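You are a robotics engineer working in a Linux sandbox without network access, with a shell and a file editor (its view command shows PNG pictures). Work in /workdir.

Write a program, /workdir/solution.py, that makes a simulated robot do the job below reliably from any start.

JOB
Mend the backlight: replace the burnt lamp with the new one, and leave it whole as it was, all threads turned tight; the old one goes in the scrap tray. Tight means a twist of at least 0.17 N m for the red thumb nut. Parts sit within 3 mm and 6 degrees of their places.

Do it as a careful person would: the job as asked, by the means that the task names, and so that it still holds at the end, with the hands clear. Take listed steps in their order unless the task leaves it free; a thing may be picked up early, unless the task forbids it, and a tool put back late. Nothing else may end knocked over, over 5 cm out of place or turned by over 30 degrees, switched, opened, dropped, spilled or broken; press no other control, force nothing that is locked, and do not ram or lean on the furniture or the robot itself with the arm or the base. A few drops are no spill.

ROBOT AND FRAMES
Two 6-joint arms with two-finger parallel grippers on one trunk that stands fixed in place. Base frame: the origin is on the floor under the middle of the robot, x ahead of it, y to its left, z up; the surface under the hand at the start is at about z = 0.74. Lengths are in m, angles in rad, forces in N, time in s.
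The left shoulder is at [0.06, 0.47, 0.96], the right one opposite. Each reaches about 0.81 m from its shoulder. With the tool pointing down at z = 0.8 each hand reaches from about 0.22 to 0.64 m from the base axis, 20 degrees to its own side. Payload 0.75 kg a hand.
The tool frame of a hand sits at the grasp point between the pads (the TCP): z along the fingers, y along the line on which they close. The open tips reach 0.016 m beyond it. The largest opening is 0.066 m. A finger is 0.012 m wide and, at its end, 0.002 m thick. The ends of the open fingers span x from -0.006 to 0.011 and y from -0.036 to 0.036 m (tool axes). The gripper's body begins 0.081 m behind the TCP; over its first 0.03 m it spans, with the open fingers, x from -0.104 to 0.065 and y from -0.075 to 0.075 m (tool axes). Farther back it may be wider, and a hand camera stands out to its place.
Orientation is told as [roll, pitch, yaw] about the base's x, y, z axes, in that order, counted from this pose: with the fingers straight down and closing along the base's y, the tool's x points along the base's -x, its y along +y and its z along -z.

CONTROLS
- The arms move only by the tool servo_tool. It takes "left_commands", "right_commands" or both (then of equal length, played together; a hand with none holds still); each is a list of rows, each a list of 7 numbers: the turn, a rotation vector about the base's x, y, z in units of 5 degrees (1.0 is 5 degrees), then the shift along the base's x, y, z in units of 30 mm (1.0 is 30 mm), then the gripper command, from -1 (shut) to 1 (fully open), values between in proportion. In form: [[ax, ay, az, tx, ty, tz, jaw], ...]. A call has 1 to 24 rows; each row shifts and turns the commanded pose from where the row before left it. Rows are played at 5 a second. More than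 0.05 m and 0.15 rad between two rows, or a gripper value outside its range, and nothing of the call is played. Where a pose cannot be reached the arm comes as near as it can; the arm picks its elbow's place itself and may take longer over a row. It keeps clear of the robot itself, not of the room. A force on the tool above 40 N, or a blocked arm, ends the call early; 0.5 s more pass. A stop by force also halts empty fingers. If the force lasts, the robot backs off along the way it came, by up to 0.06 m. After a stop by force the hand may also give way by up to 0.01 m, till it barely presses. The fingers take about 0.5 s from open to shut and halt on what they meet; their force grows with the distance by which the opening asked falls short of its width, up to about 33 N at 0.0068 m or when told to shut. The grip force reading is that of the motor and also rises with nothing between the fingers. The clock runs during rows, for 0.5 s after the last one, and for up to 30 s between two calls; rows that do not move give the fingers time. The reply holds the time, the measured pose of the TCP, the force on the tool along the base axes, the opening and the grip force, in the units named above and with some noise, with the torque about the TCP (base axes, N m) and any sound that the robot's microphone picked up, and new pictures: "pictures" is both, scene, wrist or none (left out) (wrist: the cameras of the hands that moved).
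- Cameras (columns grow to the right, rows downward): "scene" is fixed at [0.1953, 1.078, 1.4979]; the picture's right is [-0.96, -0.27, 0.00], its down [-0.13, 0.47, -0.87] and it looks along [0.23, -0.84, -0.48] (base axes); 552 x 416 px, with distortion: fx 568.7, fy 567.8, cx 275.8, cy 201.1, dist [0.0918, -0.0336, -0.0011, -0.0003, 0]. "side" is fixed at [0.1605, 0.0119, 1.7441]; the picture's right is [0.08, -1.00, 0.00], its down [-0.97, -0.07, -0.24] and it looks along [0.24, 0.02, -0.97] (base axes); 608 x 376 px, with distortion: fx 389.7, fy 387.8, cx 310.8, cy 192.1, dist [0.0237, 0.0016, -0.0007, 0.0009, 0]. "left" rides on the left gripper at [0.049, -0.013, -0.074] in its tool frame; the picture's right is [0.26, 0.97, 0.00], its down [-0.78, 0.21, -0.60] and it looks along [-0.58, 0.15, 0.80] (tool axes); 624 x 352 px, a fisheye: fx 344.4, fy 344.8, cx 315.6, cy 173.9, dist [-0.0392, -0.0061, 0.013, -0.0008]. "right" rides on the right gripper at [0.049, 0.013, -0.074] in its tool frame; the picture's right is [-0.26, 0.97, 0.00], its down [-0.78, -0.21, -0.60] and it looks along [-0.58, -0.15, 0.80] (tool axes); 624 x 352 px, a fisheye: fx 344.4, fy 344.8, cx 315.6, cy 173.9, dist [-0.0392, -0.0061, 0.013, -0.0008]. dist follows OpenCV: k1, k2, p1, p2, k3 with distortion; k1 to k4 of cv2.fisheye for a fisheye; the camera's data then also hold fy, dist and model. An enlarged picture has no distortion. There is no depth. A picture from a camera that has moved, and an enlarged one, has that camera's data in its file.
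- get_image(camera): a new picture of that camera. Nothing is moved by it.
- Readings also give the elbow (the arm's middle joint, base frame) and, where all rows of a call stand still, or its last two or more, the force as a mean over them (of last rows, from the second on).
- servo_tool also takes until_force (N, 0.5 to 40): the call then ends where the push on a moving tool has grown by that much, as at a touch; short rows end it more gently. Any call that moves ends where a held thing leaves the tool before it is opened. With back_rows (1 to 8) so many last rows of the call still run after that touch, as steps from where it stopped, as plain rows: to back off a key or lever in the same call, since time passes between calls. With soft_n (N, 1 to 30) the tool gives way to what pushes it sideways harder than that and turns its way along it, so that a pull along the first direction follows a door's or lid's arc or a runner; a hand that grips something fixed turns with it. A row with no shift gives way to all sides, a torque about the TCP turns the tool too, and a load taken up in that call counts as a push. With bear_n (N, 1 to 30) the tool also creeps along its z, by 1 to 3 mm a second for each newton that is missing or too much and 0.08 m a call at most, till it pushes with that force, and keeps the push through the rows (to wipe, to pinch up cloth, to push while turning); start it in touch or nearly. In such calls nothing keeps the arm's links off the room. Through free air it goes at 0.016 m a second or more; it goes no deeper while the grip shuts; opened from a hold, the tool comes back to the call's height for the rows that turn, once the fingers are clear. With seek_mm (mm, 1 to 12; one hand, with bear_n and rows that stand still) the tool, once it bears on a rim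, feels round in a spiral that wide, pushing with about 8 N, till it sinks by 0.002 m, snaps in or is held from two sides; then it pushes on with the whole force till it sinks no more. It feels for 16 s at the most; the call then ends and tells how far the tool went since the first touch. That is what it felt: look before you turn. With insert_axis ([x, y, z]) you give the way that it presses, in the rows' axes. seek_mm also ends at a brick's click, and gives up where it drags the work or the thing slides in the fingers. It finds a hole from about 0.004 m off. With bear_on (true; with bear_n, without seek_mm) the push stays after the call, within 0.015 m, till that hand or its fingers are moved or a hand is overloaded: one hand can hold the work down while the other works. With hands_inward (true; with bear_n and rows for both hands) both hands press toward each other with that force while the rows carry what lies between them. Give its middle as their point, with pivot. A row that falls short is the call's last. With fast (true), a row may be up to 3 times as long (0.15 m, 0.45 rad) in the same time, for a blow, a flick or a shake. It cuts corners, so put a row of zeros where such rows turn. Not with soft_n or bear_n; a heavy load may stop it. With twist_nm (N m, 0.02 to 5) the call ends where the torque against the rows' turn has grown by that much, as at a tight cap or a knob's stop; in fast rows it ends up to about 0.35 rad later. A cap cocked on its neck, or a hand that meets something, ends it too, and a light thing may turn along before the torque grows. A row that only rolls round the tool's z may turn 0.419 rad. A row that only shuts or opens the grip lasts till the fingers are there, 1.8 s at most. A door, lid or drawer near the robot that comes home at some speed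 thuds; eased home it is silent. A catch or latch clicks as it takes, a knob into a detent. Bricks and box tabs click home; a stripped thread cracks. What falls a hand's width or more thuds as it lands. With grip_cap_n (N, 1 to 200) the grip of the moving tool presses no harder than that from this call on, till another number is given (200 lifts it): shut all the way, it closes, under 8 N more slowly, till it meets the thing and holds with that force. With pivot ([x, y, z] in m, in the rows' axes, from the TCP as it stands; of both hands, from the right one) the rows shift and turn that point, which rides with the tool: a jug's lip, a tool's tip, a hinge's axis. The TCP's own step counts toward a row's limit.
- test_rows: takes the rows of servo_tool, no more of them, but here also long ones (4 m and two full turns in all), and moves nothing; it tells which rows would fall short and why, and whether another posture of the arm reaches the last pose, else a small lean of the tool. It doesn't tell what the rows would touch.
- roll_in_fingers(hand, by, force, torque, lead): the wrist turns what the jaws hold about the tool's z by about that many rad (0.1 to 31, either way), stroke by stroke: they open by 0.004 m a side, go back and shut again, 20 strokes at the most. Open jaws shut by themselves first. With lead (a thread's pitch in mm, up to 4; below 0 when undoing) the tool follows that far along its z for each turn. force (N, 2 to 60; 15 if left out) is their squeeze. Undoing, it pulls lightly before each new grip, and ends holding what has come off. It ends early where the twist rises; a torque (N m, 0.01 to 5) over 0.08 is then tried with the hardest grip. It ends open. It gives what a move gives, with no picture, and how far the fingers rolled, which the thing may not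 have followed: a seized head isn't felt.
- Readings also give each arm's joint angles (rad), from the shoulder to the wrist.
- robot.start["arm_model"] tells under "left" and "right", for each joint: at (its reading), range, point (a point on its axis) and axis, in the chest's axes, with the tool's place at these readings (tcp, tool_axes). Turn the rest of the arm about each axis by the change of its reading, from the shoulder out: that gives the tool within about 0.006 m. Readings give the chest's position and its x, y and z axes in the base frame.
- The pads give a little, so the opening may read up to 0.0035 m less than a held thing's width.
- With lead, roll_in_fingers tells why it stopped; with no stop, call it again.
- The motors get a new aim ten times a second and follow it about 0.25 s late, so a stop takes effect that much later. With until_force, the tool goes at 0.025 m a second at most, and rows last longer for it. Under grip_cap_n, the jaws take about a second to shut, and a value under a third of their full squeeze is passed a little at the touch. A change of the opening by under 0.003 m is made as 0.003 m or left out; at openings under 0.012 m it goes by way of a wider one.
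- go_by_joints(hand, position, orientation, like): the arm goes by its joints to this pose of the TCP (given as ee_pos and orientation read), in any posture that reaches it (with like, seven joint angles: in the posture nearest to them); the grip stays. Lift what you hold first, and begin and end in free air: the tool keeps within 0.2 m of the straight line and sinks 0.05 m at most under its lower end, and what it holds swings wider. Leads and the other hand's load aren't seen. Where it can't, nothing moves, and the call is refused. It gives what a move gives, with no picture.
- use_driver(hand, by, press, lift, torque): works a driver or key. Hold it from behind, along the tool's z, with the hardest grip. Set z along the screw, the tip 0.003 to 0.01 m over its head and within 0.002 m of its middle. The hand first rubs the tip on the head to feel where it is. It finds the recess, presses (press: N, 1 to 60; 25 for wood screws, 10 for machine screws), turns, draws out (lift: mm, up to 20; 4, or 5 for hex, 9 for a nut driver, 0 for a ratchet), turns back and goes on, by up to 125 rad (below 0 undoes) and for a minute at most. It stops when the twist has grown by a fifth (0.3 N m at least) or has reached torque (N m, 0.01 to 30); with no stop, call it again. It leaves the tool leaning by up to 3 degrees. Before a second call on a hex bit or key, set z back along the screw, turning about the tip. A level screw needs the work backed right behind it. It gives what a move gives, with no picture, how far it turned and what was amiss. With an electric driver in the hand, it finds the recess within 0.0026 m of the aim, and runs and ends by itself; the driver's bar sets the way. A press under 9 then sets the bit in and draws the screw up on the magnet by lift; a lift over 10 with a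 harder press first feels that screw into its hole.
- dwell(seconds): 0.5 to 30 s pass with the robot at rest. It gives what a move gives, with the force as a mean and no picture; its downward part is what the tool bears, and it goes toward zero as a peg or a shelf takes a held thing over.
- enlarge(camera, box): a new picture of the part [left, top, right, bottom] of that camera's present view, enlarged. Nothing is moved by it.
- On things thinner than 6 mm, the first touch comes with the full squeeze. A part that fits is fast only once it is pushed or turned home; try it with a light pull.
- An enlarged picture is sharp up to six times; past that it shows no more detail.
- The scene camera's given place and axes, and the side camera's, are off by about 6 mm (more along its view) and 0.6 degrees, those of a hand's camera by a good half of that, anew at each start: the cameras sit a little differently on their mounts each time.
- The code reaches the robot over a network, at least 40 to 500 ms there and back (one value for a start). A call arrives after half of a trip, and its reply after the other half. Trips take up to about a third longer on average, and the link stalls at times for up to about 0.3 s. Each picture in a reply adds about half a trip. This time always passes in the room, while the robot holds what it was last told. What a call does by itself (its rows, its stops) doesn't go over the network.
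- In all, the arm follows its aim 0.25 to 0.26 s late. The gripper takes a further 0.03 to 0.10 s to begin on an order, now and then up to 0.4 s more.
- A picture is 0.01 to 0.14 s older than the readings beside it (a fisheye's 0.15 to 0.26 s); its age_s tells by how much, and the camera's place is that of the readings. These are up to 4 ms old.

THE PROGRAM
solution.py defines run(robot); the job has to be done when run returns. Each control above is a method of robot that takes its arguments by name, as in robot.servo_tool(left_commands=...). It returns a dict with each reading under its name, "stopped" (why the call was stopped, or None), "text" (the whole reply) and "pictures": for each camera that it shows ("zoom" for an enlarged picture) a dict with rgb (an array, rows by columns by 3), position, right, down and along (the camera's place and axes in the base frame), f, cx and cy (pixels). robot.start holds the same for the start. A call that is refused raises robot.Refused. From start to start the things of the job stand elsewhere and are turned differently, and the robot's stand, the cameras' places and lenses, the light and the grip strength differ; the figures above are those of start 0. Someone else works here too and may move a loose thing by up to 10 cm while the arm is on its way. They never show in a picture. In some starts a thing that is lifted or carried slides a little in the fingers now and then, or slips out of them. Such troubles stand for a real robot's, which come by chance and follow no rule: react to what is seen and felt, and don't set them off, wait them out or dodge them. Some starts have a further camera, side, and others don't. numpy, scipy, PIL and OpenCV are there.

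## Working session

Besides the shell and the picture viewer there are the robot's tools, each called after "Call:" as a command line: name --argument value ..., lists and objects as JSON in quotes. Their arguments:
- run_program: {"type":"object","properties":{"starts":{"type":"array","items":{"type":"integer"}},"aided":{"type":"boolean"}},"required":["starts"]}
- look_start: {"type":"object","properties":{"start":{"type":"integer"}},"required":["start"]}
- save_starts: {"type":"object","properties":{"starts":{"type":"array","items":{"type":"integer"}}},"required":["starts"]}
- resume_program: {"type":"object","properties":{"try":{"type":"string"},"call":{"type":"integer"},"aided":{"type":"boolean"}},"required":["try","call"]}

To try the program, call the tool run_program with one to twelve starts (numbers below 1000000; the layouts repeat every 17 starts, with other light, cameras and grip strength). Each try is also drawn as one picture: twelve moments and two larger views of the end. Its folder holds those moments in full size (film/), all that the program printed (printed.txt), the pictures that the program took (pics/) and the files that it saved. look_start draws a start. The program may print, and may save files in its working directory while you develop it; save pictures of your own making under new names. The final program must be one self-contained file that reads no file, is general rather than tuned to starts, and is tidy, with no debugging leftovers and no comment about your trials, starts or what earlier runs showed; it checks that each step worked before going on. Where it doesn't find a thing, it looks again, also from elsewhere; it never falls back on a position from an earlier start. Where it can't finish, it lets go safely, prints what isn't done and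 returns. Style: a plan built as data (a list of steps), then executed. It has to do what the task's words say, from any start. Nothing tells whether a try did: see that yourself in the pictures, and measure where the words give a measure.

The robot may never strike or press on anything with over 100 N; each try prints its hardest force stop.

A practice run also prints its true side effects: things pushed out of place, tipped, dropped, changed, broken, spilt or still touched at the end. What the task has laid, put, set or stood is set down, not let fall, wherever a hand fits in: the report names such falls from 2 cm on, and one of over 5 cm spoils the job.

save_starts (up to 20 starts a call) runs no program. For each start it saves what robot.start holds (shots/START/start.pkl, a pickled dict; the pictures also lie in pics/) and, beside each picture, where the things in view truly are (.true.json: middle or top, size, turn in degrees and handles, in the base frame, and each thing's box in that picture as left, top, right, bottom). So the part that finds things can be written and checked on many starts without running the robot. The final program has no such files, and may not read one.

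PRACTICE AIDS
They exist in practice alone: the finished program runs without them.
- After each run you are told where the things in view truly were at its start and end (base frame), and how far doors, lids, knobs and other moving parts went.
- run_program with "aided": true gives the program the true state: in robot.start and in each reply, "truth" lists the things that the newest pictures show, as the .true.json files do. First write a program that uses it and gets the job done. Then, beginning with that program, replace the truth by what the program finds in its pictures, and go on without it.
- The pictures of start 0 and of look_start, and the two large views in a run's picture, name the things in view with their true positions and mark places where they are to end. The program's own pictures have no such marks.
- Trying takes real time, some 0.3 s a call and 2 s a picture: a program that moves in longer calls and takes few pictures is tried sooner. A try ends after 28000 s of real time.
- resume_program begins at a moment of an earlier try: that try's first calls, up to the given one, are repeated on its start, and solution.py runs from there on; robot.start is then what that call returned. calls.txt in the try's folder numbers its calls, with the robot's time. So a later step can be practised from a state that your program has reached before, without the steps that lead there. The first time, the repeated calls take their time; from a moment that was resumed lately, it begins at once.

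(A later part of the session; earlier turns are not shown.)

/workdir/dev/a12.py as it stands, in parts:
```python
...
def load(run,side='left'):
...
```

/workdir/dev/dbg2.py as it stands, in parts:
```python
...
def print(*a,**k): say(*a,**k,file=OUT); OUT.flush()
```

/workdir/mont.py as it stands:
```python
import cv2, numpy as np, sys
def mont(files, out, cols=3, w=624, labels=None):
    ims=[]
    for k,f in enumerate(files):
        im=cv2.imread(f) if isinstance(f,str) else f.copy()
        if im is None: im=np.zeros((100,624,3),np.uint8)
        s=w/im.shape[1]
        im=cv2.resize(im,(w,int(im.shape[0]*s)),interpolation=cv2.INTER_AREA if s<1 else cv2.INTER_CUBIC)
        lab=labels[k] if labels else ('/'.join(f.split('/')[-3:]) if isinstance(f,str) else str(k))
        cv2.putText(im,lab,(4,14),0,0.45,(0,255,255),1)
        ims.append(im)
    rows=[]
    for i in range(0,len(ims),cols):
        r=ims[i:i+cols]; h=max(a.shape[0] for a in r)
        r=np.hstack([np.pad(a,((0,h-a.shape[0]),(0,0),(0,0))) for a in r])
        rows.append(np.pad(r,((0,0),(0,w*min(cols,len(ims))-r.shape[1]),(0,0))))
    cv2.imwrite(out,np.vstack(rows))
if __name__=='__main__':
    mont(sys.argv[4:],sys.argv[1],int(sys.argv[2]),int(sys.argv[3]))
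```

Call:
run_program --starts '[6,10,17,18,21,22]'

```text
start 6: the program ran to its end; ended at 1117 s after 919 calls; force stops 0; side effects: none; picture: runs/041_start6/film.png
truly, at the start (base frame, m): new lamp middle [0.336, -0.08, 0.753], turned 138.0 degrees; white reflector middle [0.475, 0.04, 0.774], turned -90.0 degrees; blue diffuser frame middle [0.475, 0.04, 0.788], turned -90.0 degrees; opal pane middle [0.475, 0.04, 0.796], turned -90.0 degrees; wooden field frame middle [0.475, 0.04, 0.806], turned -90.0 degrees; red thumb nut middle [0.475, 0.108, 0.819], turned -90.0 degrees; red thumb nut middle [0.475, -0.028, 0.819], turned -90.0 degrees; scrap tray top [0.52, -0.195, 0.752], turned 90.0 degrees; scrap tray middle [0.52, -0.195, 0.76], turned -90.0 degrees; backlight base middle [0.475, 0.04, 0.786], turned -90.0 degrees; repair kit board middle [0.45, 0.04, 0.748], turned -90.0 degrees; backlight leaflet middle [0.742, 0.014, 0.873], turned -85.0 degrees
truly, at the end (base frame, m): new lamp middle [0.475, 0.037, 0.769], turned 90.0 degrees; white reflector middle [0.475, 0.037, 0.774], turned -90.0 degrees; blue diffuser frame middle [0.475, 0.037, 0.788], turned -90.0 degrees; opal pane middle [0.475, 0.037, 0.796], turned -90.0 degrees; wooden field frame middle [0.475, 0.037, 0.806], turned -90.0 degrees; red thumb nut middle [0.475, 0.105, 0.819], turned -63.0 degrees; red thumb nut middle [0.475, -0.031, 0.819], turned -122.0 degrees; burnt lamp middle [0.521, -0.194, 0.757], turned -90.0 degrees; scrap tray top [0.52, -0.195, 0.752], turned 90.0 degrees; scrap tray middle [0.52, -0.195, 0.76], turned -90.0 degrees; repair kit board middle [0.45, 0.04, 0.748], turned -90.0 degrees; backlight base middle [0.475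, 0.037, 0.786], turned -90.0 degrees
The backlight is mended.

start 10: the program ran to its end; ended at 1278 s after 945 calls; force stops 0; side effects: none; picture: runs/041_start10/film.png
truly, at the start (base frame, m): new lamp middle [0.283, -0.192, 0.753], turned -66.0 degrees; white reflector middle [0.425, 0.04, 0.774], turned -90.0 degrees; blue diffuser frame middle [0.425, 0.04, 0.788], turned -90.0 degrees; opal pane middle [0.425, 0.04, 0.796], turned -90.0 degrees; wooden field frame middle [0.425, 0.04, 0.806], turned -90.0 degrees; red thumb nut middle [0.425, 0.108, 0.819], turned -90.0 degrees; red thumb nut middle [0.425, -0.028, 0.819], turned -90.0 degrees; scrap tray top [0.47, -0.195, 0.752], turned 90.0 degrees; backlight base middle [0.425, 0.04, 0.786], turned -90.0 degrees; repair kit board middle [0.4, 0.04, 0.748], turned -90.0 degrees; scrap tray middle [0.47, -0.195, 0.76], turned -90.0 degrees; backlight leaflet middle [0.701, 0.056, 0.873], turned -97.0 degrees
truly, at the end (base frame, m): new lamp middle [0.428, 0.042, 0.769], turned 91.0 degrees; white reflector middle [0.428, 0.042, 0.774], turned -89.0 degrees; blue diffuser frame middle [0.428, 0.042, 0.788], turned -89.0 degrees; opal pane middle [0.428, 0.042, 0.796], turned -89.0 degrees; wooden field frame middle [0.428, 0.042, 0.806], turned -89.0 degrees; red thumb nut middle [0.426, 0.11, 0.819], turned -72.0 degrees; red thumb nut middle [0.429, -0.026, 0.819], turned -161.0 degrees; burnt lamp middle [0.472, -0.194, 0.757], turned -90.0 degrees; scrap tray top [0.47, -0.195, 0.752], turned 90.0 degrees; scrap tray middle [0.47, -0.195, 0.76], turned -90.0 degrees; backlight base middle [0.428, 0.042, 0.786], turned -89.0 degrees; repair kit board middle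 [0.4, 0.04, 0.748], turned -90.0 degrees
The backlight is mended.

start 17: the program ran to its end; ended at 1039 s after 864 calls; force stops 0; side effects: none; picture: runs/041_start17/film.png
truly, at the start (base frame, m): new lamp middle [0.317, -0.018, 0.753], turned 122.0 degrees; white reflector middle [0.475, 0.14, 0.774], turned -90.0 degrees; blue diffuser frame middle [0.475, 0.14, 0.788], turned -90.0 degrees; opal pane middle [0.475, 0.14, 0.796], turned -90.0 degrees; wooden field frame middle [0.475, 0.14, 0.806], turned -90.0 degrees; red thumb nut middle [0.475, 0.208, 0.819], turned -90.0 degrees; red thumb nut middle [0.475, 0.072, 0.819], turned -90.0 degrees; scrap tray top [0.52, -0.095, 0.752], turned 90.0 degrees; scrap tray middle [0.52, -0.095, 0.76], turned -90.0 degrees; backlight base middle [0.475, 0.14, 0.786], turned -90.0 degrees; repair kit board middle [0.45, 0.14, 0.748], turned -90.0 degrees; backlight leaflet middle [0.761, 0.105, 0.873], turned -93.0 degrees
truly, at the end (base frame, m): new lamp middle [0.477, 0.142, 0.769], turned 91.0 degrees; white reflector middle [0.477, 0.142, 0.774], turned -89.0 degrees; blue diffuser frame middle [0.477, 0.142, 0.788], turned -89.0 degrees; opal pane middle [0.477, 0.142, 0.796], turned -89.0 degrees; wooden field frame middle [0.477, 0.142, 0.806], turned -89.0 degrees; red thumb nut middle [0.476, 0.21, 0.819], turned -66.0 degrees; red thumb nut middle [0.478, 0.074, 0.819], turned -94.0 degrees; burnt lamp middle [0.518, -0.097, 0.757], turned -90.0 degrees; scrap tray top [0.52, -0.095, 0.752], turned 90.0 degrees; repair kit board middle [0.45, 0.14, 0.748], turned -90.0 degrees; backlight base middle [0.477, 0.142, 0.786], turned -89.0 degrees; scrap tray middle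 [0.52, -0.095, 0.76], turned -90.0 degrees
lay the new lamp ready: the new lamp is not where it was
The backlight is mended.

start 18: the program ran to its end; ended at 1078 s after 873 calls; force stops 0; side effects: none; picture: runs/041_start18/film.png
truly, at the start (base frame, m): new lamp middle [0.31, -0.036, 0.753], turned -1.0 degrees; white reflector middle [0.425, 0.04, 0.774], turned -90.0 degrees; blue diffuser frame middle [0.425, 0.04, 0.788], turned -90.0 degrees; opal pane middle [0.425, 0.04, 0.796], turned -90.0 degrees; wooden field frame middle [0.425, 0.04, 0.806], turned -90.0 degrees; red thumb nut middle [0.425, 0.108, 0.819], turned -90.0 degrees; red thumb nut middle [0.425, -0.028, 0.819], turned -90.0 degrees; scrap tray top [0.415, -0.209, 0.752], turned -29.0 degrees; backlight base middle [0.425, 0.04, 0.786], turned -90.0 degrees; repair kit board middle [0.4, 0.04, 0.748], turned -90.0 degrees; scrap tray middle [0.415, -0.209, 0.76], turned 151.0 degrees; backlight leaflet middle [0.695, 0.087, 0.873], turned -88.0 degrees
truly, at the end (base frame, m): new lamp middle [0.424, 0.041, 0.769], turned -90.0 degrees; white reflector middle [0.424, 0.04, 0.774], turned -89.0 degrees; blue diffuser frame middle [0.424, 0.04, 0.788], turned -89.0 degrees; opal pane middle [0.424, 0.04, 0.796], turned -89.0 degrees; wooden field frame middle [0.424, 0.04, 0.806], turned -89.0 degrees; red thumb nut middle [0.423, 0.109, 0.819], turned -64.0 degrees; red thumb nut middle [0.424, -0.027, 0.819], turned -45.0 degrees; burnt lamp middle [0.417, -0.206, 0.757], turned 151.0 degrees; scrap tray top [0.415, -0.209, 0.752], turned -29.0 degrees; scrap tray middle [0.415, -0.209, 0.76], turned 151.0 degrees; backlight base middle [0.424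, 0.041, 0.786], turned -89.0 degrees; repair kit board middle [0.4, 0.04, 0.748], turned -90.0 degrees
The backlight is mended.

start 21: the program ran to its end; ended at 1022 s after 878 calls; force stops 0; side effects: none; picture: runs/041_start21/film.png
truly, at the start (base frame, m): new lamp middle [0.524, 0.116, 0.753], turned 85.0 degrees; white reflector middle [0.425, 0.14, 0.774], turned -90.0 degrees; blue diffuser frame middle [0.425, 0.14, 0.788], turned -90.0 degrees; opal pane middle [0.425, 0.14, 0.796], turned -90.0 degrees; wooden field frame middle [0.425, 0.14, 0.806], turned -90.0 degrees; red thumb nut middle [0.425, 0.208, 0.819], turned -90.0 degrees; red thumb nut middle [0.425, 0.072, 0.819], turned -90.0 degrees; scrap tray top [0.47, -0.095, 0.752], turned 90.0 degrees; scrap tray middle [0.47, -0.095, 0.76], turned -90.0 degrees; backlight base middle [0.425, 0.14, 0.786], turned -90.0 degrees; repair kit board middle [0.4, 0.14, 0.748], turned -90.0 degrees; backlight leaflet middle [0.675, 0.18, 0.873], turned -90.0 degrees
truly, at the end (base frame, m): new lamp middle [0.425, 0.141, 0.769], turned 90.0 degrees; white reflector middle [0.425, 0.141, 0.774], turned -90.0 degrees; blue diffuser frame middle [0.425, 0.141, 0.788], turned -90.0 degrees; opal pane middle [0.425, 0.141, 0.796], turned -90.0 degrees; wooden field frame middle [0.425, 0.141, 0.806], turned -90.0 degrees; red thumb nut middle [0.425, 0.209, 0.819], turned -65.0 degrees; red thumb nut middle [0.424, 0.073, 0.819], turned -149.0 degrees; burnt lamp middle [0.472, -0.094, 0.757], turned -90.0 degrees; scrap tray top [0.47, -0.095, 0.752], turned 90.0 degrees; backlight base middle [0.425, 0.141, 0.786], turned -90.0 degrees; repair kit board middle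 [0.4, 0.14, 0.748], turned -90.0 degrees; scrap tray middle [0.47, -0.095, 0.76], turned -90.0 degrees; backlight leaflet middle [0.675, 0.18, 0.873], turned -90.0 degrees
The backlight is mended.

start 22: the program ran to its end; ended at 332 s after 290 calls; force stops 0; side effects: none; picture: runs/041_start22/film.png
truly, at the start (base frame, m): new lamp middle [0.332, -0.128, 0.753], turned -9.0 degrees; white reflector middle [0.475, 0.04, 0.774], turned -90.0 degrees; blue diffuser frame middle [0.475, 0.04, 0.788], turned -90.0 degrees; opal pane middle [0.475, 0.04, 0.796], turned -90.0 degrees; wooden field frame middle [0.475, 0.04, 0.806], turned -90.0 degrees; red thumb nut middle [0.475, 0.108, 0.819], turned -90.0 degrees; red thumb nut middle [0.475, -0.028, 0.819], turned -90.0 degrees; scrap tray top [0.491, -0.179, 0.752], turned -85.0 degrees; backlight base middle [0.475, 0.04, 0.786], turned -90.0 degrees; repair kit board middle [0.45, 0.04, 0.748], turned -90.0 degrees; scrap tray middle [0.491, -0.179, 0.76], turned 95.0 degrees; backlight leaflet middle [0.747, 0.069, 0.873], turned -86.0 degrees
truly, at the end (base frame, m): new lamp middle [0.372, 0.271, 0.753], turned -1.0 degrees; white reflector middle [0.475, 0.04, 0.774], turned -90.0 degrees; blue diffuser frame middle [0.475, 0.04, 0.788], turned -90.0 degrees; opal pane middle [0.475, 0.04, 0.796], turned -90.0 degrees; wooden field frame middle [0.475, 0.04, 0.806], turned -90.0 degrees; red thumb nut middle [0.475, 0.108, 0.819], turned -90.0 degrees; red thumb nut middle [0.475, -0.028, 0.819], turned -90.0 degrees; scrap tray top [0.491, -0.179, 0.752], turned -85.0 degrees; scrap tray middle [0.491, -0.179, 0.76], turned 95.0 degrees; repair kit board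 middle [0.45, 0.04, 0.748], turned -90.0 degrees; backlight base middle [0.475, 0.04, 0.786], turned -90.0 degrees
lay the new lamp ready: the new lamp is not where it was
lay the new lamp ready: the left hand was stopped: stopped in row 7 (left hand): the held thing left the tool; the commanded pose is now the measured one
lay the new lamp ready: the new lamp is nowhere to be seen
lay the new lamp ready: the new lamp is nowhere to be seen
lay the new lamp ready: the new lamp is nowhere to be seen
lay the new lamp ready: the new lamp is nowhere to be seen
Not done: lay the new lamp ready; draw the backlight within easy reach; take off the near thumb nut; take off the far thumb nut; lift the frames off the studs; put the burnt lamp in the scrap tray; set the new lamp on its pins; put the frames back on the studs; put the near thumb nut on its stud; screw it down tight; put the far thumb nut on its stud; screw it down tight; slide the backlight back to its place; clear the hands
```

```bash
cd /workdir; cp solution.py dev/fallback_v1.py; ls runs/041_start22 runs/041_start22/pics | head -80; grep -n "stopped" runs/041_start22/calls.txt | head; sed -n '150,175p' runs/041_start22/calls.txt | cut -c1-200
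```

```text
runs/041_start22:
calls.txt
film
film.png
pics
printed.txt
solution.py

runs/041_start22/pics:
000_left.json
000_left.png
000_right.json
000_right.png
000_scene.json
000_scene.png
000_side.json
000_side.png
007_zoom.json
007_zoom.png
012_zoom.json
012_zoom.png
014_zoom.json
014_zoom.png
015_zoom.json
015_zoom.png
019_zoom.json
019_zoom.png
022_zoom.json
022_zoom.png
026_zoom.json
026_zoom.png
029_zoom.json
029_zoom.png
034_zoom.json
034_zoom.png
037_zoom.json
037_zoom.png
038_zoom.json
038_zoom.png
041_zoom.json
041_zoom.png
045_zoom.json
045_zoom.png
048_zoom.json
048_zoom.png
052_zoom.json
052_zoom.png
056_zoom.json
056_zoom.png
060_zoom.json
060_zoom.png
065_zoom.json
065_zoom.png
071_zoom.json
071_zoom.png
074_zoom.json
074_zoom.png
080_zoom.json
080_zoom.png
085_zoom.json
085_zoom.png
094_zoom.json
094_zoom.png
099_zoom.json
099_zoom.png
105_zoom.json
105_zoom.png
110_zoom.json
110_zoom.png
120_zoom.json
120_zoom.png
126_zoom.json
126_zoom.png
133_zoom.json
133_zoom.png
140_zoom.json
140_zoom.png
144_zoom.json
144_zoom.png
152_zoom.json
150 190.4 s servo_tool
151 191.2 s servo_tool
152 191.3 s enlarge
153 193.2 s servo_tool
154 194.0 s servo_tool
155 194.1 s enlarge
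156 195.7 s servo_tool
157 196.5 s servo_tool
158 196.6 s enlarge
159 199.0 s servo_tool
160 201.4 s servo_tool
161 202.2 s servo_tool
162 202.2 s enlarge
163 204.1 s servo_tool
164 204.9 s servo_tool
165 205.0 s enlarge
166 206.9 s servo_tool
167 207.7 s servo_tool
168 207.8 s enlarge
169 209.8 s servo_tool
170 210.6 s servo_tool
171 210.7 s enlarge
172 212.0 s servo_tool
173 213.2 s servo_tool
174 214.4 s servo_tool
175 215.4 s servo_tool
```

View /workdir/runs/041_start22/film.png

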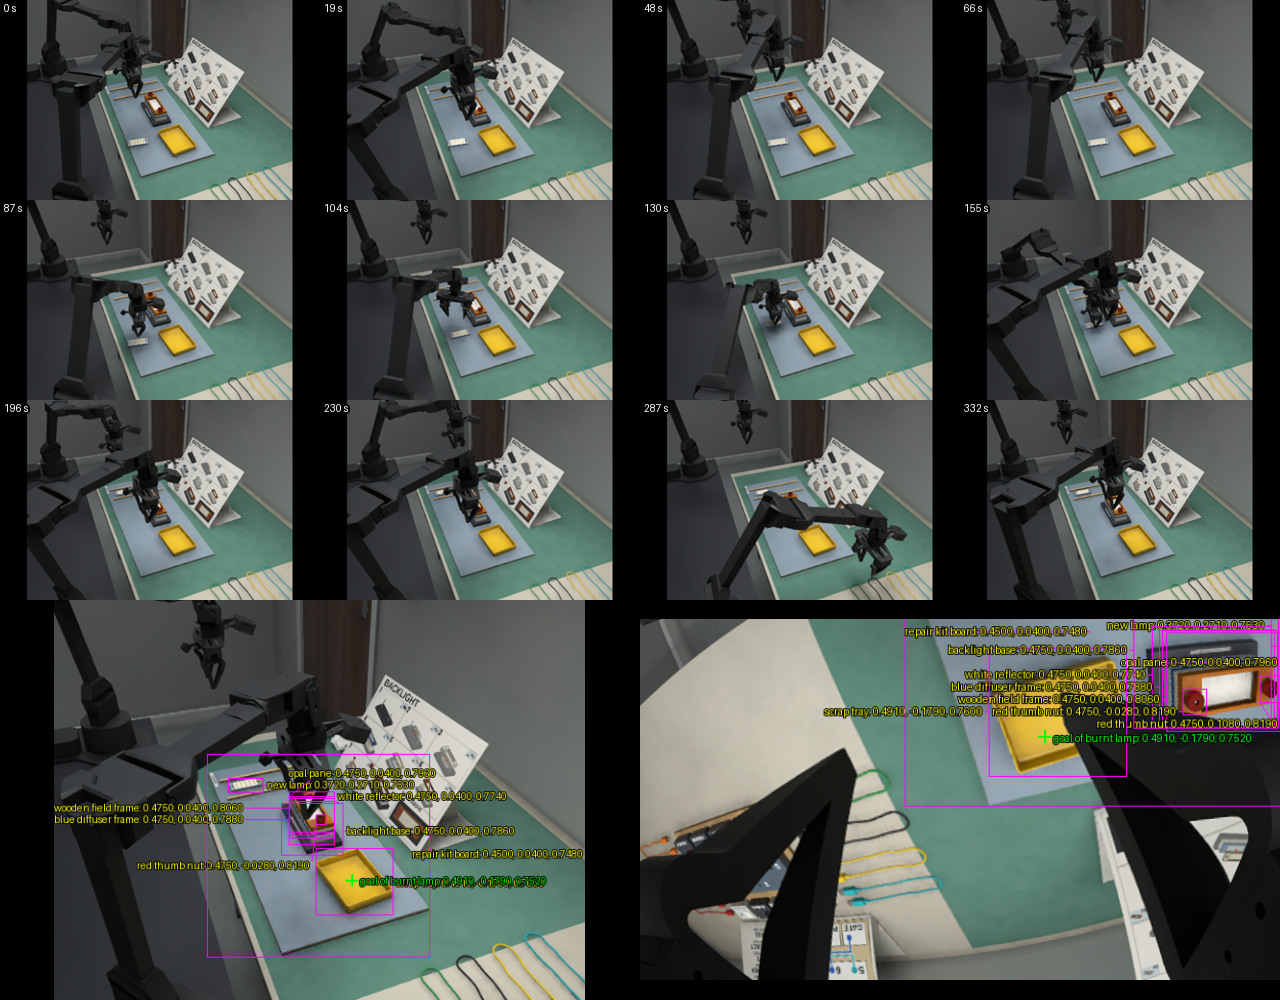

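```bash
cd /workdir; nproc; for r in runs/03[3-9]_* runs/040_*; do f=$r/log.txt; [ -f $f ] || f=$r/printed.txt; n=$(wc -l < $r/calls.txt); echo "== $r ($n calls) $(stat -c %y $r/calls.txt | cut -c12-19)"; grep -E "in hand|!!" $f | cut -c1-170 | head -14; done; for r in runs/041_*; do stat -c '%n %y' $r/calls.txt; ls $r/pics | grep -c png; done
```

```text
2
== runs/033_start12 (480 calls) 00:00:00
   #349 in hand thumb nut [-1.0, 0.8, -0.0] [-0.0, -0.0, -0.0] 1.0 40 w 0.0229
   #354 in hand thumb nut [-0.3, 0.1, -0.0] [-0.0, -0.0, -0.0] 1.0 39 w 0.0229
== runs/034_start12 (527 calls) 00:00:00
== runs/035_start0 (996 calls) 00:00:00
  !! #624 Failed('the thumb nut does not go on its stud') at [('put_on_nut', 1319)]
== runs/035_start4 (166 calls) 00:00:00
   #90 in hand new lamp [-1.3, -3.0, 1.3] [-0.11, -0.42, -1.57] 0.9 207 w 0.0332
h0.4 h0.2   !! #151 Stopped('the left hand was stopped: stopped in row 11 (left hand): the arm was blocked; the commanded pose is now the measured one') at [('take_off_nu
  !! #162 Failed('the backlight is not where it was') at [('take_off_nut', 1205), ('straddle', 1187), ('_n', 1484), ('nut_height', 1171), ('_s', 1464), ('sight', 967)]
== runs/035_start9 (845 calls) 00:00:00
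== runs/036_start1 (1071 calls) 00:00:00
  !! #799 Failed('the thumb nut does not go on its stud') at [('put_on_nut', 1347)]
   #833 in hand thumb nut [2.5, 0.4, -0.0] [0.0, 0.0, -0.0] 1.0 37 w 0.0228
== runs/036_start14 (1245 calls) 00:00:00
   #476 in hand burnt lamp [-0.7, 0.0, -0.2] [0.03, 1.97, 0.14] 0.68 103 w 0.0331
  !! #889 Failed('the thumb nut does not go on its stud') at [('put_on_nut', 1347)]
  !! #1219 Stopped('the left hand was stopped: stopped in row 5 (left hand): the force on the tool passed its limit at 40 N (the readings are from after the stop); the co
  !! #1240 Stopped('the left hand was stopped: stopped in row 6 (left hand): the force on the tool passed its limit at 40 N (the readings are from after the stop); the co
== runs/036_start23 (1028 calls) 00:00:00
   #391 in hand burnt lamp [-1.6, 0.1, 0.2] [0.11, -0.22, 0.23] 0.89 134 w 0.0331
  !! #1005 Stopped('the left hand was stopped: stopped in row 5 (left hand): the force on the tool passed its limit at 40 N (the readings are from after the stop); the co
  !! #1023 Stopped('the left hand was stopped: stopped in row 5 (left hand): the force on the tool passed its limit at 42 N (the readings are from after the stop); the co
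== runs/036_start27 (919 calls) 00:00:00
  !! #71 Failed('the new lamp is not where it was') at [('lay_lamp_ready', 1162), ('bring', 1108), ('pick', 1116), ('grip', 1052), ('locate', 1042), ('_s', 1491), ('sight
  !! #891 Stopped('the left hand was stopped: stopped in row 5 (left hand): the force on the tool passed its limit at 40 N (the readings are from after the stop); the com
  !! #914 Stopped('the left hand was stopped: stopped in row 5 (left hand): the force on the tool passed its limit at 40 N (the readings are from after the stop); the com
== runs/036_start3 (798 calls) 00:00:00
  !! #400 Stopped('the left hand was stopped: stopped in row 7 (left hand): the held thing left the tool; the commanded pose is now the measured one') at [('fit_lamp', 12
  !! #650 Failed('the thumb nut does not go on its stud') at [('put_on_nut', 1347)]
  !! #783 Failed('the thumb nut does not go on its stud') at [('put_on_nut', 1347)]
== runs/036_start4 (860 calls) 00:00:00
== runs/037_start27 (912 calls) 00:00:00
== runs/038_start14 (1153 calls) 00:00:00
== runs/039_start14 (1000 calls) 00:00:00
== runs/040_start11 (1146 calls) 00:00:00
  !! #100 Failed('the new lamp is not where it was') at [('lay_lamp_ready', 1173), ('bring', 1121), ('pick', 1127), ('grip', 1063), ('locate', 1053), ('_s', 1504), ('sigh
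  !! #734 Failed('the thumb nut does not go on') at [('put_on_nut', 1361), ('thread_on', 1308)]
== runs/040_start13 (891 calls) 00:00:00
== runs/040_start15 (450 calls) 00:00:00
  !! #367 Stopped('the left hand was stopped: stopped in row 4 (left hand): the held thing left the tool; the commanded pose is now the measured one') at [('scrap_lamp', 
  !! #409 Failed('the burnt lamp is nowhere to be seen') at [('recover', 1410), ('find', 973)]
  !! #448 Failed('the burnt lamp is nowhere to be seen') at [('recover', 1410), ('find', 973)]
== runs/040_start5 (922 calls) 00:00:00
   #78 in hand new lamp [-2.0, 0.0, 0.1] [-0.4, -0.17, -0.59] 0.95 214 w 0.0331
   #345 in hand pile of frames [0.5, 0.4, 1.4] [-0.02, 0.15, 0.4] 0.89 155 w 0.055
   #439 in hand new lamp [-2.6, -0.0, 0.7] [0.0, -0.35, 0.38] 0.96 215 w 0.0331
   #529 in hand thumb nut [-1.0, 1.7, 0.0] [-0.0, -0.0, -0.0] 1.0 40 w 0.0228
   #683 in hand thumb nut [-2.3, -0.1, 0.0] [-0.0, -0.0, -0.0] 1.0 42 w 0.0233
== runs/040_start7 (875 calls) 00:00:00
== runs/040_start8 (862 calls) 00:00:00
   #680 in hand thumb nut [-1.2, -1.2, 0.0] [0.0, 0.0, 0.0] 1.0 41 w 0.0231
runs/041_start10/calls.txt 1970-01-01 00:00:00.000000000 +0000
143
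runs/041_start17/calls.txt 1970-01-01 00:00:00.000000000 +0000
138
runs/041_start18/calls.txt 1970-01-01 00:00:00.000000000 +0000
138
runs/041_start21/calls.txt 1970-01-01 00:00:00.000000000 +0000
135
runs/041_start22/calls.txt 1970-01-01 00:00:00.000000000 +0000
81
runs/041_start6/calls.txt 1970-01-01 00:00:00.000000000 +0000
139
```

```bash
cd /workdir; grep -l "left the tool" runs/*/log.txt runs/*/printed.txt 2>/dev/null; grep -H "in hand pile" runs/*/printed.txt runs/*/log.txt 2>/dev/null | awk -F'[][]' '{split($2,a,","); if (a[1]*a[1]+a[2]*a[2]+a[3]*a[3]>4) print}' | cut -c1-160 | head -20; ls runs | tr '\n' ' '
```

```text
runs/040_start15/log.txt
runs/011_start2/printed.txt
runs/036_start3/printed.txt
runs/040_start15/printed.txt
runs/041_start22/printed.txt
runs/031_start12/printed.txt:   #556 in hand pile of frames [-0.8, 0.3, -4.5] [-0.13, 0.18, -0.1] 0.91 174 w 0.0551
002_start2 004_start2 005_start19 005_start2 006_start5 007_start2 008_start2 009_start2 010_start2 011_start2 012_start2 013_start2 014_start2 015_start2 016_start2 017_start2 018_start2 019_start2 020_start2 021_start2 022_start2 023_start2 024_start2 025_start2 026_start2 027_start0 027_start12 027_start14 027_start16 027_start20 027_start27 027_start4 027_start9 028_start12 029_start12 030_start12 031_start12 032_start12 033_start12 034_start12 035_start0 035_start4 035_start9 036_start1 036_start14 036_start23 036_start27 036_start3 036_start4 037_start27 038_start14 039_start14 040_start11 040_start13 040_start15 040_start5 040_start7 040_start8 041_start10 041_start17 041_start18 041_start21 041_start22 041_start6 
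```

```bash
cd /workdir; for r in 028 029 030 031 032; do echo == $r; grep -E "!!|in hand pile|==" runs/${r}_start12/printed.txt | cut -c1-220 | head -12; done; grep -B2 -A2 "left the tool" runs/011_start2/printed.txt | cut -c1-300; python3 - <<'E'
import pickle,numpy as np
for r,n,side in (('040_start15',367,'left'),('036_start3',400,'left')):
    s,c=pickle.load(open('/workdir/runs/%s/calls.pkl'%r,'rb'))
    for i in range(n-6,n+1):
        x=c[i-1]; d=x[2]
        print(r,i,x[0],len(x[1].get('left_commands',[])),d.get('t'),d.get('left_ee_pos'),d.get('left_gripper_width'),d.get('left_gripper_force'),d.get('stopped'))
    print(c[n-1][2]['text'][:900])
E
```

```text
== 028
== 0 #0 t=0 find the backlight
== 1 #14 t=0 calibrate the arms
== 2 #34 t=0 find the other things
== 3 #62 t=0 lay out the work
== 4 #62 t=0 lay the new lamp ready
== 5 #121 t=0 draw the backlight within easy reach
== 6 #155 t=0 take off the near thumb nut
  !! #270 Failed('the thumb nut does not come off') at [('take_off_nut', 1189)]
== 7 #331 t=0 take off the far thumb nut
== 8 #416 t=0 lift the frames off the studs
   #430 in hand pile of frames [-0.5, -0.1, -0.5] [0.05, -0.1, -0.04] 0.84 155 w 0.0551
   #435 in hand pile of frames [-0.0, -0.0, -0.0] [-0.05, 0.03, -0.02] 0.91 168 w 0.0551
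== 029
== 030
== 9 #441 put the burnt lamp in the scrap tray
== 10 #496 set the new lamp on its pins
== 11 #531 clear the hands
== 031
   #551 in hand pile of frames [-0.7, -0.3, -0.1] [0.25, -0.11, 0.24] 0.92 170 w 0.0551
   #556 in hand pile of frames [-0.8, 0.3, -4.5] [-0.13, 0.18, -0.1] 0.91 174 w 0.0551
   #561 in hand pile of frames [0.0, 0.0, 0.0] [0.02, -0.01, 0.01] 0.86 164 w 0.0551
   #565 in hand pile of frames [1.8, -0.1, -0.0] [0.07, 0.07, -0.31] 0.89 169 w 0.0551
   #577 in hand pile of frames [-0.0, 0.0, -0.0] [-0.0, -0.0, -0.0] 0.89 168 w 0.0551
== 032
[{'name': 'red thumb nut', 'centre': [0.471, 0.209, 0.821], 'size': [0.024, 0.024, 0.014], 'yaw': 59.0, 'tilt': 0, 'foot_top_z': [0.814, 0.828]}, {'name': 'red thumb nut', 'centre': [0.474, 0.073, 0.819], 'size': [0.024, 0.024, 0.014], 'yaw': -89.0, 'tilt': 0, 'foot_top_z': [0.812, 0.826]}]
shut t 81.3 tool [2.8, 0.0, 30.8] tilt [-0.07, 0.79] q5 -2.7 w 0.0211 grip 33.0 F [ 2.8 -1.1  0.5] T [0.16, 0.02, 0.02] None
turned t 83.3 tool [7.9, 8.8, 30.3] tilt [0.97, 0.96] q5 -0.88 w 0.0 grip 25.3 F [-2.   1.7 -1.3] T [-0.04, -0.2, -0.02] stopped in row 5 (left hand): the held thing left the tool; the commanded pose is now the measured one
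back t 86.4 tool [9.3, 8.9, 30.6] tilt [-0.78, 1.93] q5 -2.67 w 0.0341 grip 0.1 F [3.  0.3 0.3] T [0.01, 0.09, 0.06] None
[{'name': 'red thumb nut', 'centre': [0.469, 0.209, 0.821], 'size': [0.024, 0.024, 0.014], 'yaw': 120.0, 'tilt': 0, 'foot_top_z': [0.814, 0.828]}, {'name': 'red thumb nut', 'centre': [0.474, 0.074, 0.819], 'size': [0.024, 0.024, 0.014], 'yaw': -88.0, 'tilt': 0, 'foot_top_z': [0.812, 0.826]}]
040_start15 361 servo_tool 1 499.5 [0.3751, 0.1009, 0.7866] 0.0479 0.0 None
040_start15 362 servo_tool 1 500.3 [0.3748, 0.1014, 0.7866] 0.0479 0.2 None
040_start15 363 servo_tool 3 501.7 [0.3752, 0.1013, 0.7867] 0.0331 32.7 None
040_start15 364 servo_tool 4 503.1 [0.3736, 0.102, 0.7994] 0.0331 32.3 None
040_start15 365 servo_tool 1 504.0 [0.3738, 0.102, 0.8] 0.0331 32.4 None
040_start15 366 enlarge 0 None None None None None
040_start15 367 servo_tool 6 506.0 [0.3737, 0.102, 0.8417] 0.0 24.1 stopped in row 4 (left hand): the held thing left the tool; the commanded pose is now the measured one
t: 506.0
left_ee_pos: [0.3737, 0.102, 0.8417]
left_orientation: [-0.04, -0.066, -1.519]
left_ft_force: [4.8, -4.7, 0.9]
left_ft_torque: [0.1, 0.19, 0.01]
left_gripper_width: 0.0
left_gripper_force: 24.1
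left_joint angles: [0.834, 0.572, 0.0, 1.48, 0.084, 1.066, -0.724]
left_elbow: [0.2031, 0.3121, 1.1801]
right_ee_pos: [0.3121, -0.2882, 1.0639]
right_orientation: [0.014, -0.005, -0.033]
right_ft_force: [0.1, 0.0, 0.2]
right_ft_torque: [0.01, -0.03, -0.03]
right_gripper_width: 0.0483
right_gripper_force: 0.1
right_joint angles: [0.62, -0.169, 0.0, 1.747, 0.007, 1.552, 0.653]
right_elbow: [0.0669, -0.4651, 1.2661]
left joints allow a turn about the tool's z of: [2.269, -3.665]
chest position: [0.0002, 0.0, 0.96]
chest axes: [[1.0, 0.0, 0.0], [0.0, 1.0, 0.0], [0.0, 0.0, 1.0]]
stopped in row 4 (left hand): the held thing left the tool; the commanded pose is now the measured one
036_start3 394 servo_tool 1 578.9 [0.307, 0.1493, 0.7671] 0.048 0.1 None
036_start3 395 servo_tool 1 579.9 [0.3068, 0.1493, 0.767] 0.048 0.0 None
036_start3 396 servo_tool 3 581.4 [0.308, 0.1493, 0.7669] 0.033 32.7 None
036_start3 397 servo_tool 4 582.9 [0.3067, 0.1502, 0.778] 0.033 33.5 None
036_start3 398 servo_tool 1 583.8 [0.3068, 0.15, 0.7783] 0.033 32.8 None
036_start3 399 enlarge 0 None None None None None
036_start3 400 servo_tool 7 586.8 [0.3078, 0.1528, 0.8624] 0.0 23.6 stopped in row 7 (left hand): the held thing left the tool; the commanded pose is now the measured one
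t: 586.8
left_ee_pos: [0.3078, 0.1528, 0.8624]
left_orientation: [0.045, -0.023, -0.007]
left_ft_force: [-0.7, 1.4, 0.1]
left_ft_torque: [-0.01, 0.08, 0.0]
left_gripper_width: 0.0
left_gripper_force: 23.6
left_joint angles: [0.93, 0.333, 0.0, 1.808, -0.052, 1.025, 0.951]
left_elbow: [0.1522, 0.3461, 1.2241]
right_ee_pos: [0.3014, -0.3103, 1.0547]
right_orientation: [0.044, -0.002, -0.045]
right_ft_force: [1.6, 1.0, 1.4]
right_ft_torque: [-0.11, 0.17, 0.03]
right_gripper_width: 0.048
right_gripper_force: 0.1
right_joint angles: [0.56, -0.246, 0.0, 1.855, 0.037, 1.508, 0.602]
right_elbow: [0.0469, -0.4783, 1.2649]
left joints allow a turn about the tool's z of: [4.014, -2.094]
chest position: [0.0001, 0.0001, 0.9601]
chest axes: [[1.0, 0.0, 0.0], [0.0, 1.0, 0.0], [0.0, 0.0, 1.0]]
stopped in row 7 (left hand): the held thing left the tool; the commanded pose is now the measured one
```

```bash
cd /workdir; for r in 029 030 031 032; do echo == $r; tail -n 12 runs/${r}_start12/printed.txt | cut -c1-330; done; python3 mont.py /tmp/m.png 2 640 runs/029_start12/film/$(ls runs/029_start12/film | tail -1) runs/030_start12/film/$(ls runs/030_start12/film | tail -1) runs/031_start12/film/$(ls runs/031_start12/film | tail -1) runs/032_start12/film/$(ls runs/032_start12/film | tail -1); ls runs/031_start12/film
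```

```text
== 029
Traceback (most recent call last):
  File "solution.py", line 1438, in run
    job=Job(robot); unpack(job,D['S']); first=D['step']
                    ~~~~~~^^^^^^^^^^^^
  File "solution.py", line 1428, in unpack
    setattr(o,a,conv(b))
    ~~~~~~~^^^^^^^^^^^^^
AttributeError: 'NoneType' object has no attribute 'side' and no __dict__ for setting new attributes
== 030
   #513 in hand new lamp [-0.1, 0.1, 0.1] [-0.34, -0.35, -0.19] 0.94 210 w 0.0329
   #518 in hand new lamp [-0.0, -0.0, -0.0] [-0.24, 0.12, 0.0] 0.92 206 w 0.0329
   #518 sight l backlight (370.0 109.0 747.9|-91.2 t0.0) 1.0 54
   #521 in hand new lamp [0.0, -0.0, 0.1] [-0.07, -0.14, -0.01] 0.97 218 w 0.0329
   #521 sight l backlight (369.9 109.1 747.6|-91.2 t0.0) 0.98 90
   #525 in hand new lamp [-0.0, -0.0, 0.0] [-0.03, -0.0, 0.0] 0.98 220 w 0.0329
   #525 sight l backlight (369.8 109.1 747.6|-91.1 t0.0) 0.99 90
   #526 press new lamp from [-0.4, 0.0, -11.3] to [-0.3, 0.1, 0.7] [-0.14, 0.18, 0.0] F [-3.1  3.3  8.2]
   #531 sight l backlight (370.2 108.9 747.8|-91.1 t0.0) 0.98 121
   #531 sight l new lamp (370.4 108.8 763.2|-90.9 t0.1) 0.99 240
== 11 #531 clear the hands
done #536
== 031
loaded (369.7 108.8 748.3|-91.2 t0.0) 1.0 32
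   #565 in hand pile of frames [1.8, -0.1, -0.0] [0.07, 0.07, -0.31] 0.89 169 w 0.0551
   #577 in hand pile of frames [-0.0, 0.0, -0.0] [-0.0, -0.0, -0.0] 0.89 168 w 0.0551
   #588 press pile of frames from [0.1, 0.8, -12.3] to [0.2, 1.2, -1.3] [0.02, -0.07, 0.3] F [-1.3 -1.   1.6]
0.053326348895671734
[('white ref', [0.372, 0.112, 0.819], -90.0, 0), ('blue diff', [0.372, 0.11, 0.841], -90.0, 0), ('opal pane', [0.372, 0.11, 0.849], -90.0, 0), ('wooden fi', [0.372, 0.11, 0.859], -90.0, 0), ('backlight', [0.372, 0.112, 0.786], -90.0, 0)]
   #591 press pile of frames from [-0.3, 1.6, -12.4] to [0.1, 1.2, -0.6] [0.13, -0.11, 0.25] F [ 0.  -0.2  1.2]
   #592 press pile of frames from [0.1, 1.2, -12.6] to [0.1, 1.0, 0.4] [-0.17, 0.0, 0.25] F [-1.6  0.2  0.7]
   #593 press pile of frames from [0.1, 1.0, -11.6] to [0.2, 1.4, -0.1] [-0.12, 0.07, 0.2] F [ 0.9 -1.8  1.9]
   #594 press pile of frames from [0.2, 1.4, -16.1] to [-0.2, 1.6, -7.2] [-0.02, 0.11, 0.22] F [-5.5  6.5 22.5]
   #599 sight l backlight (370.7 108.6 748.1|-91.1 t0.5) 0.99 336
[('new lamp', [0.377, 0.112, 0.774], -90.0, 17), ('white ref', [0.373, 0.111, 0.774], -90.0, 0), ('blue diff', [0.373, 0.111, 0.788], -90.0, 0), ('opal pane', [0.373, 0.111, 0.796], -90.0, 0), ('wooden fi', [0.373, 0.111, 0.806], -90.0, 0), ('backlight', [0.372, 0.112, 0.786], -90.0, 0)]
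== 032
  File "solution.py", line 1441, in run
    if 'experiment' in globals(): return experiment(job)
                                         ~~~~~~~~~~^^^^^
  File "solution.py", line 1458, in experiment
    job.use(arm); job.sight(arm,base); print(truth(robot,'base','white','wooden','thumb'))
                  ~~~~~~~~~^^^^^^^^^^
  File "solution.py", line 1379, in _s
    try: return _sight(s,arm,thing,*a,**k)
                ~~~~~~^^^^^^^^^^^^^^^^^^^^
  File "solution.py", line 954, in sight
    raise Failed("the %s is not where it was" % thing.name)
<run_path>.Failed: the backlight is not where it was
00_704s.png
01_704s.png
02_741s.png
03_741s.png
04_783s.png
05_783s.png
06_825s.png
07_825s.png
08_869s.png
09_869s.png
10_893s.png
11_893s.png
```

```bash
cd /workdir; sed -n '/== 12/,/== 13/p' runs/040_start11/log.txt | cut -c1-200; for s in 5 7 8 13; do echo S$s; sed -n '/== 12/,/== 16/p' runs/040_start$s/log.txt | grep -E "over seat|in hand" | cut -c1-120; done
```

```text
== 12 #570 put the near thumb nut on its stud
   #624 over seat [0.4, 2.4, 14.3] hold [7.0, -0.4, 17.1]
   #627 over seat [0.9, 3.1, 14.0] hold [7.0, -0.4, 17.1]
   #643 over seat [0.4, 1.8, 14.0] hold [6.8, -0.6, 17.1]
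   #646 over seat [1.5, 3.2, 13.7] hold [6.8, -0.6, 17.1]
   #662 over seat [-0.5, -2.2, 9.8] hold [6.9, -0.6, 17.1]
   #665 over seat [-0.4, -2.3, 9.7] hold [6.9, -0.6, 17.1]
   #681 over seat [1.3, 2.5, 13.7] hold [6.9, -0.6, 17.1]
   #684 over seat [2.3, 3.8, 13.4] hold [6.9, -0.6, 17.1]
   #700 over seat [-0.5, 2.3, 13.5] hold [7.0, -0.7, 17.1]
   #703 over seat [0.9, 3.4, 13.2] hold [7.0, -0.7, 17.1]
   #730 over seat [2.3, 0.8, 13.2] hold [7.1, -0.7, 17.1]
   #733 over seat [3.3, 2.1, 13.0] hold [7.1, -0.7, 17.1]
  !! #734 Failed('the thumb nut does not go on') at [('put_on_nut', 1361), ('thread_on', 1308)]
   #814 over seat [-0.1, -0.7, 5.6] hold [2.0, -0.0, 21.4]
h5.6 == 13 #819 screw it down tight
S5
   #529 in hand thumb nut [-1.0, 1.7, 0.0] [-0.0, -0.0, -0.0] 1.0 40 w 0.0228
   #564 over seat [-0.0, 0.6, 5.7] hold [1.4, 0.3, 22.5]
   #683 in hand thumb nut [-2.3, -0.1, 0.0] [-0.0, -0.0, -0.0] 1.0 42 w 0.0233
   #718 over seat [-0.1, 0.2, 5.6] hold [1.6, 0.1, 19.3]
S7
   #550 over seat [-0.3, -0.2, 5.8] hold [3.8, 0.2, 22.0]
   #735 over seat [-0.5, -0.3, 7.2] hold [2.3, 0.0, 22.5]
S8
   #562 over seat [0.0, 0.1, 9.5] hold [4.5, 0.1, 20.6]
   #565 over seat [-0.5, -0.8, 5.7] hold [4.5, 0.1, 20.6]
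   #680 in hand thumb nut [-1.2, -1.2, 0.0] [0.0, 0.0, 0.0] 1.0 41 w 0.0231
   #725 over seat [-0.5, -0.3, 5.7] hold [4.0, 0.1, 21.8]
S13
   #568 over seat [-0.1, -0.1, 5.4] hold [4.2, 0.2, 21.9]
   #748 over seat [-0.3, -0.8, 5.5] hold [3.4, -0.2, 22.3]
```

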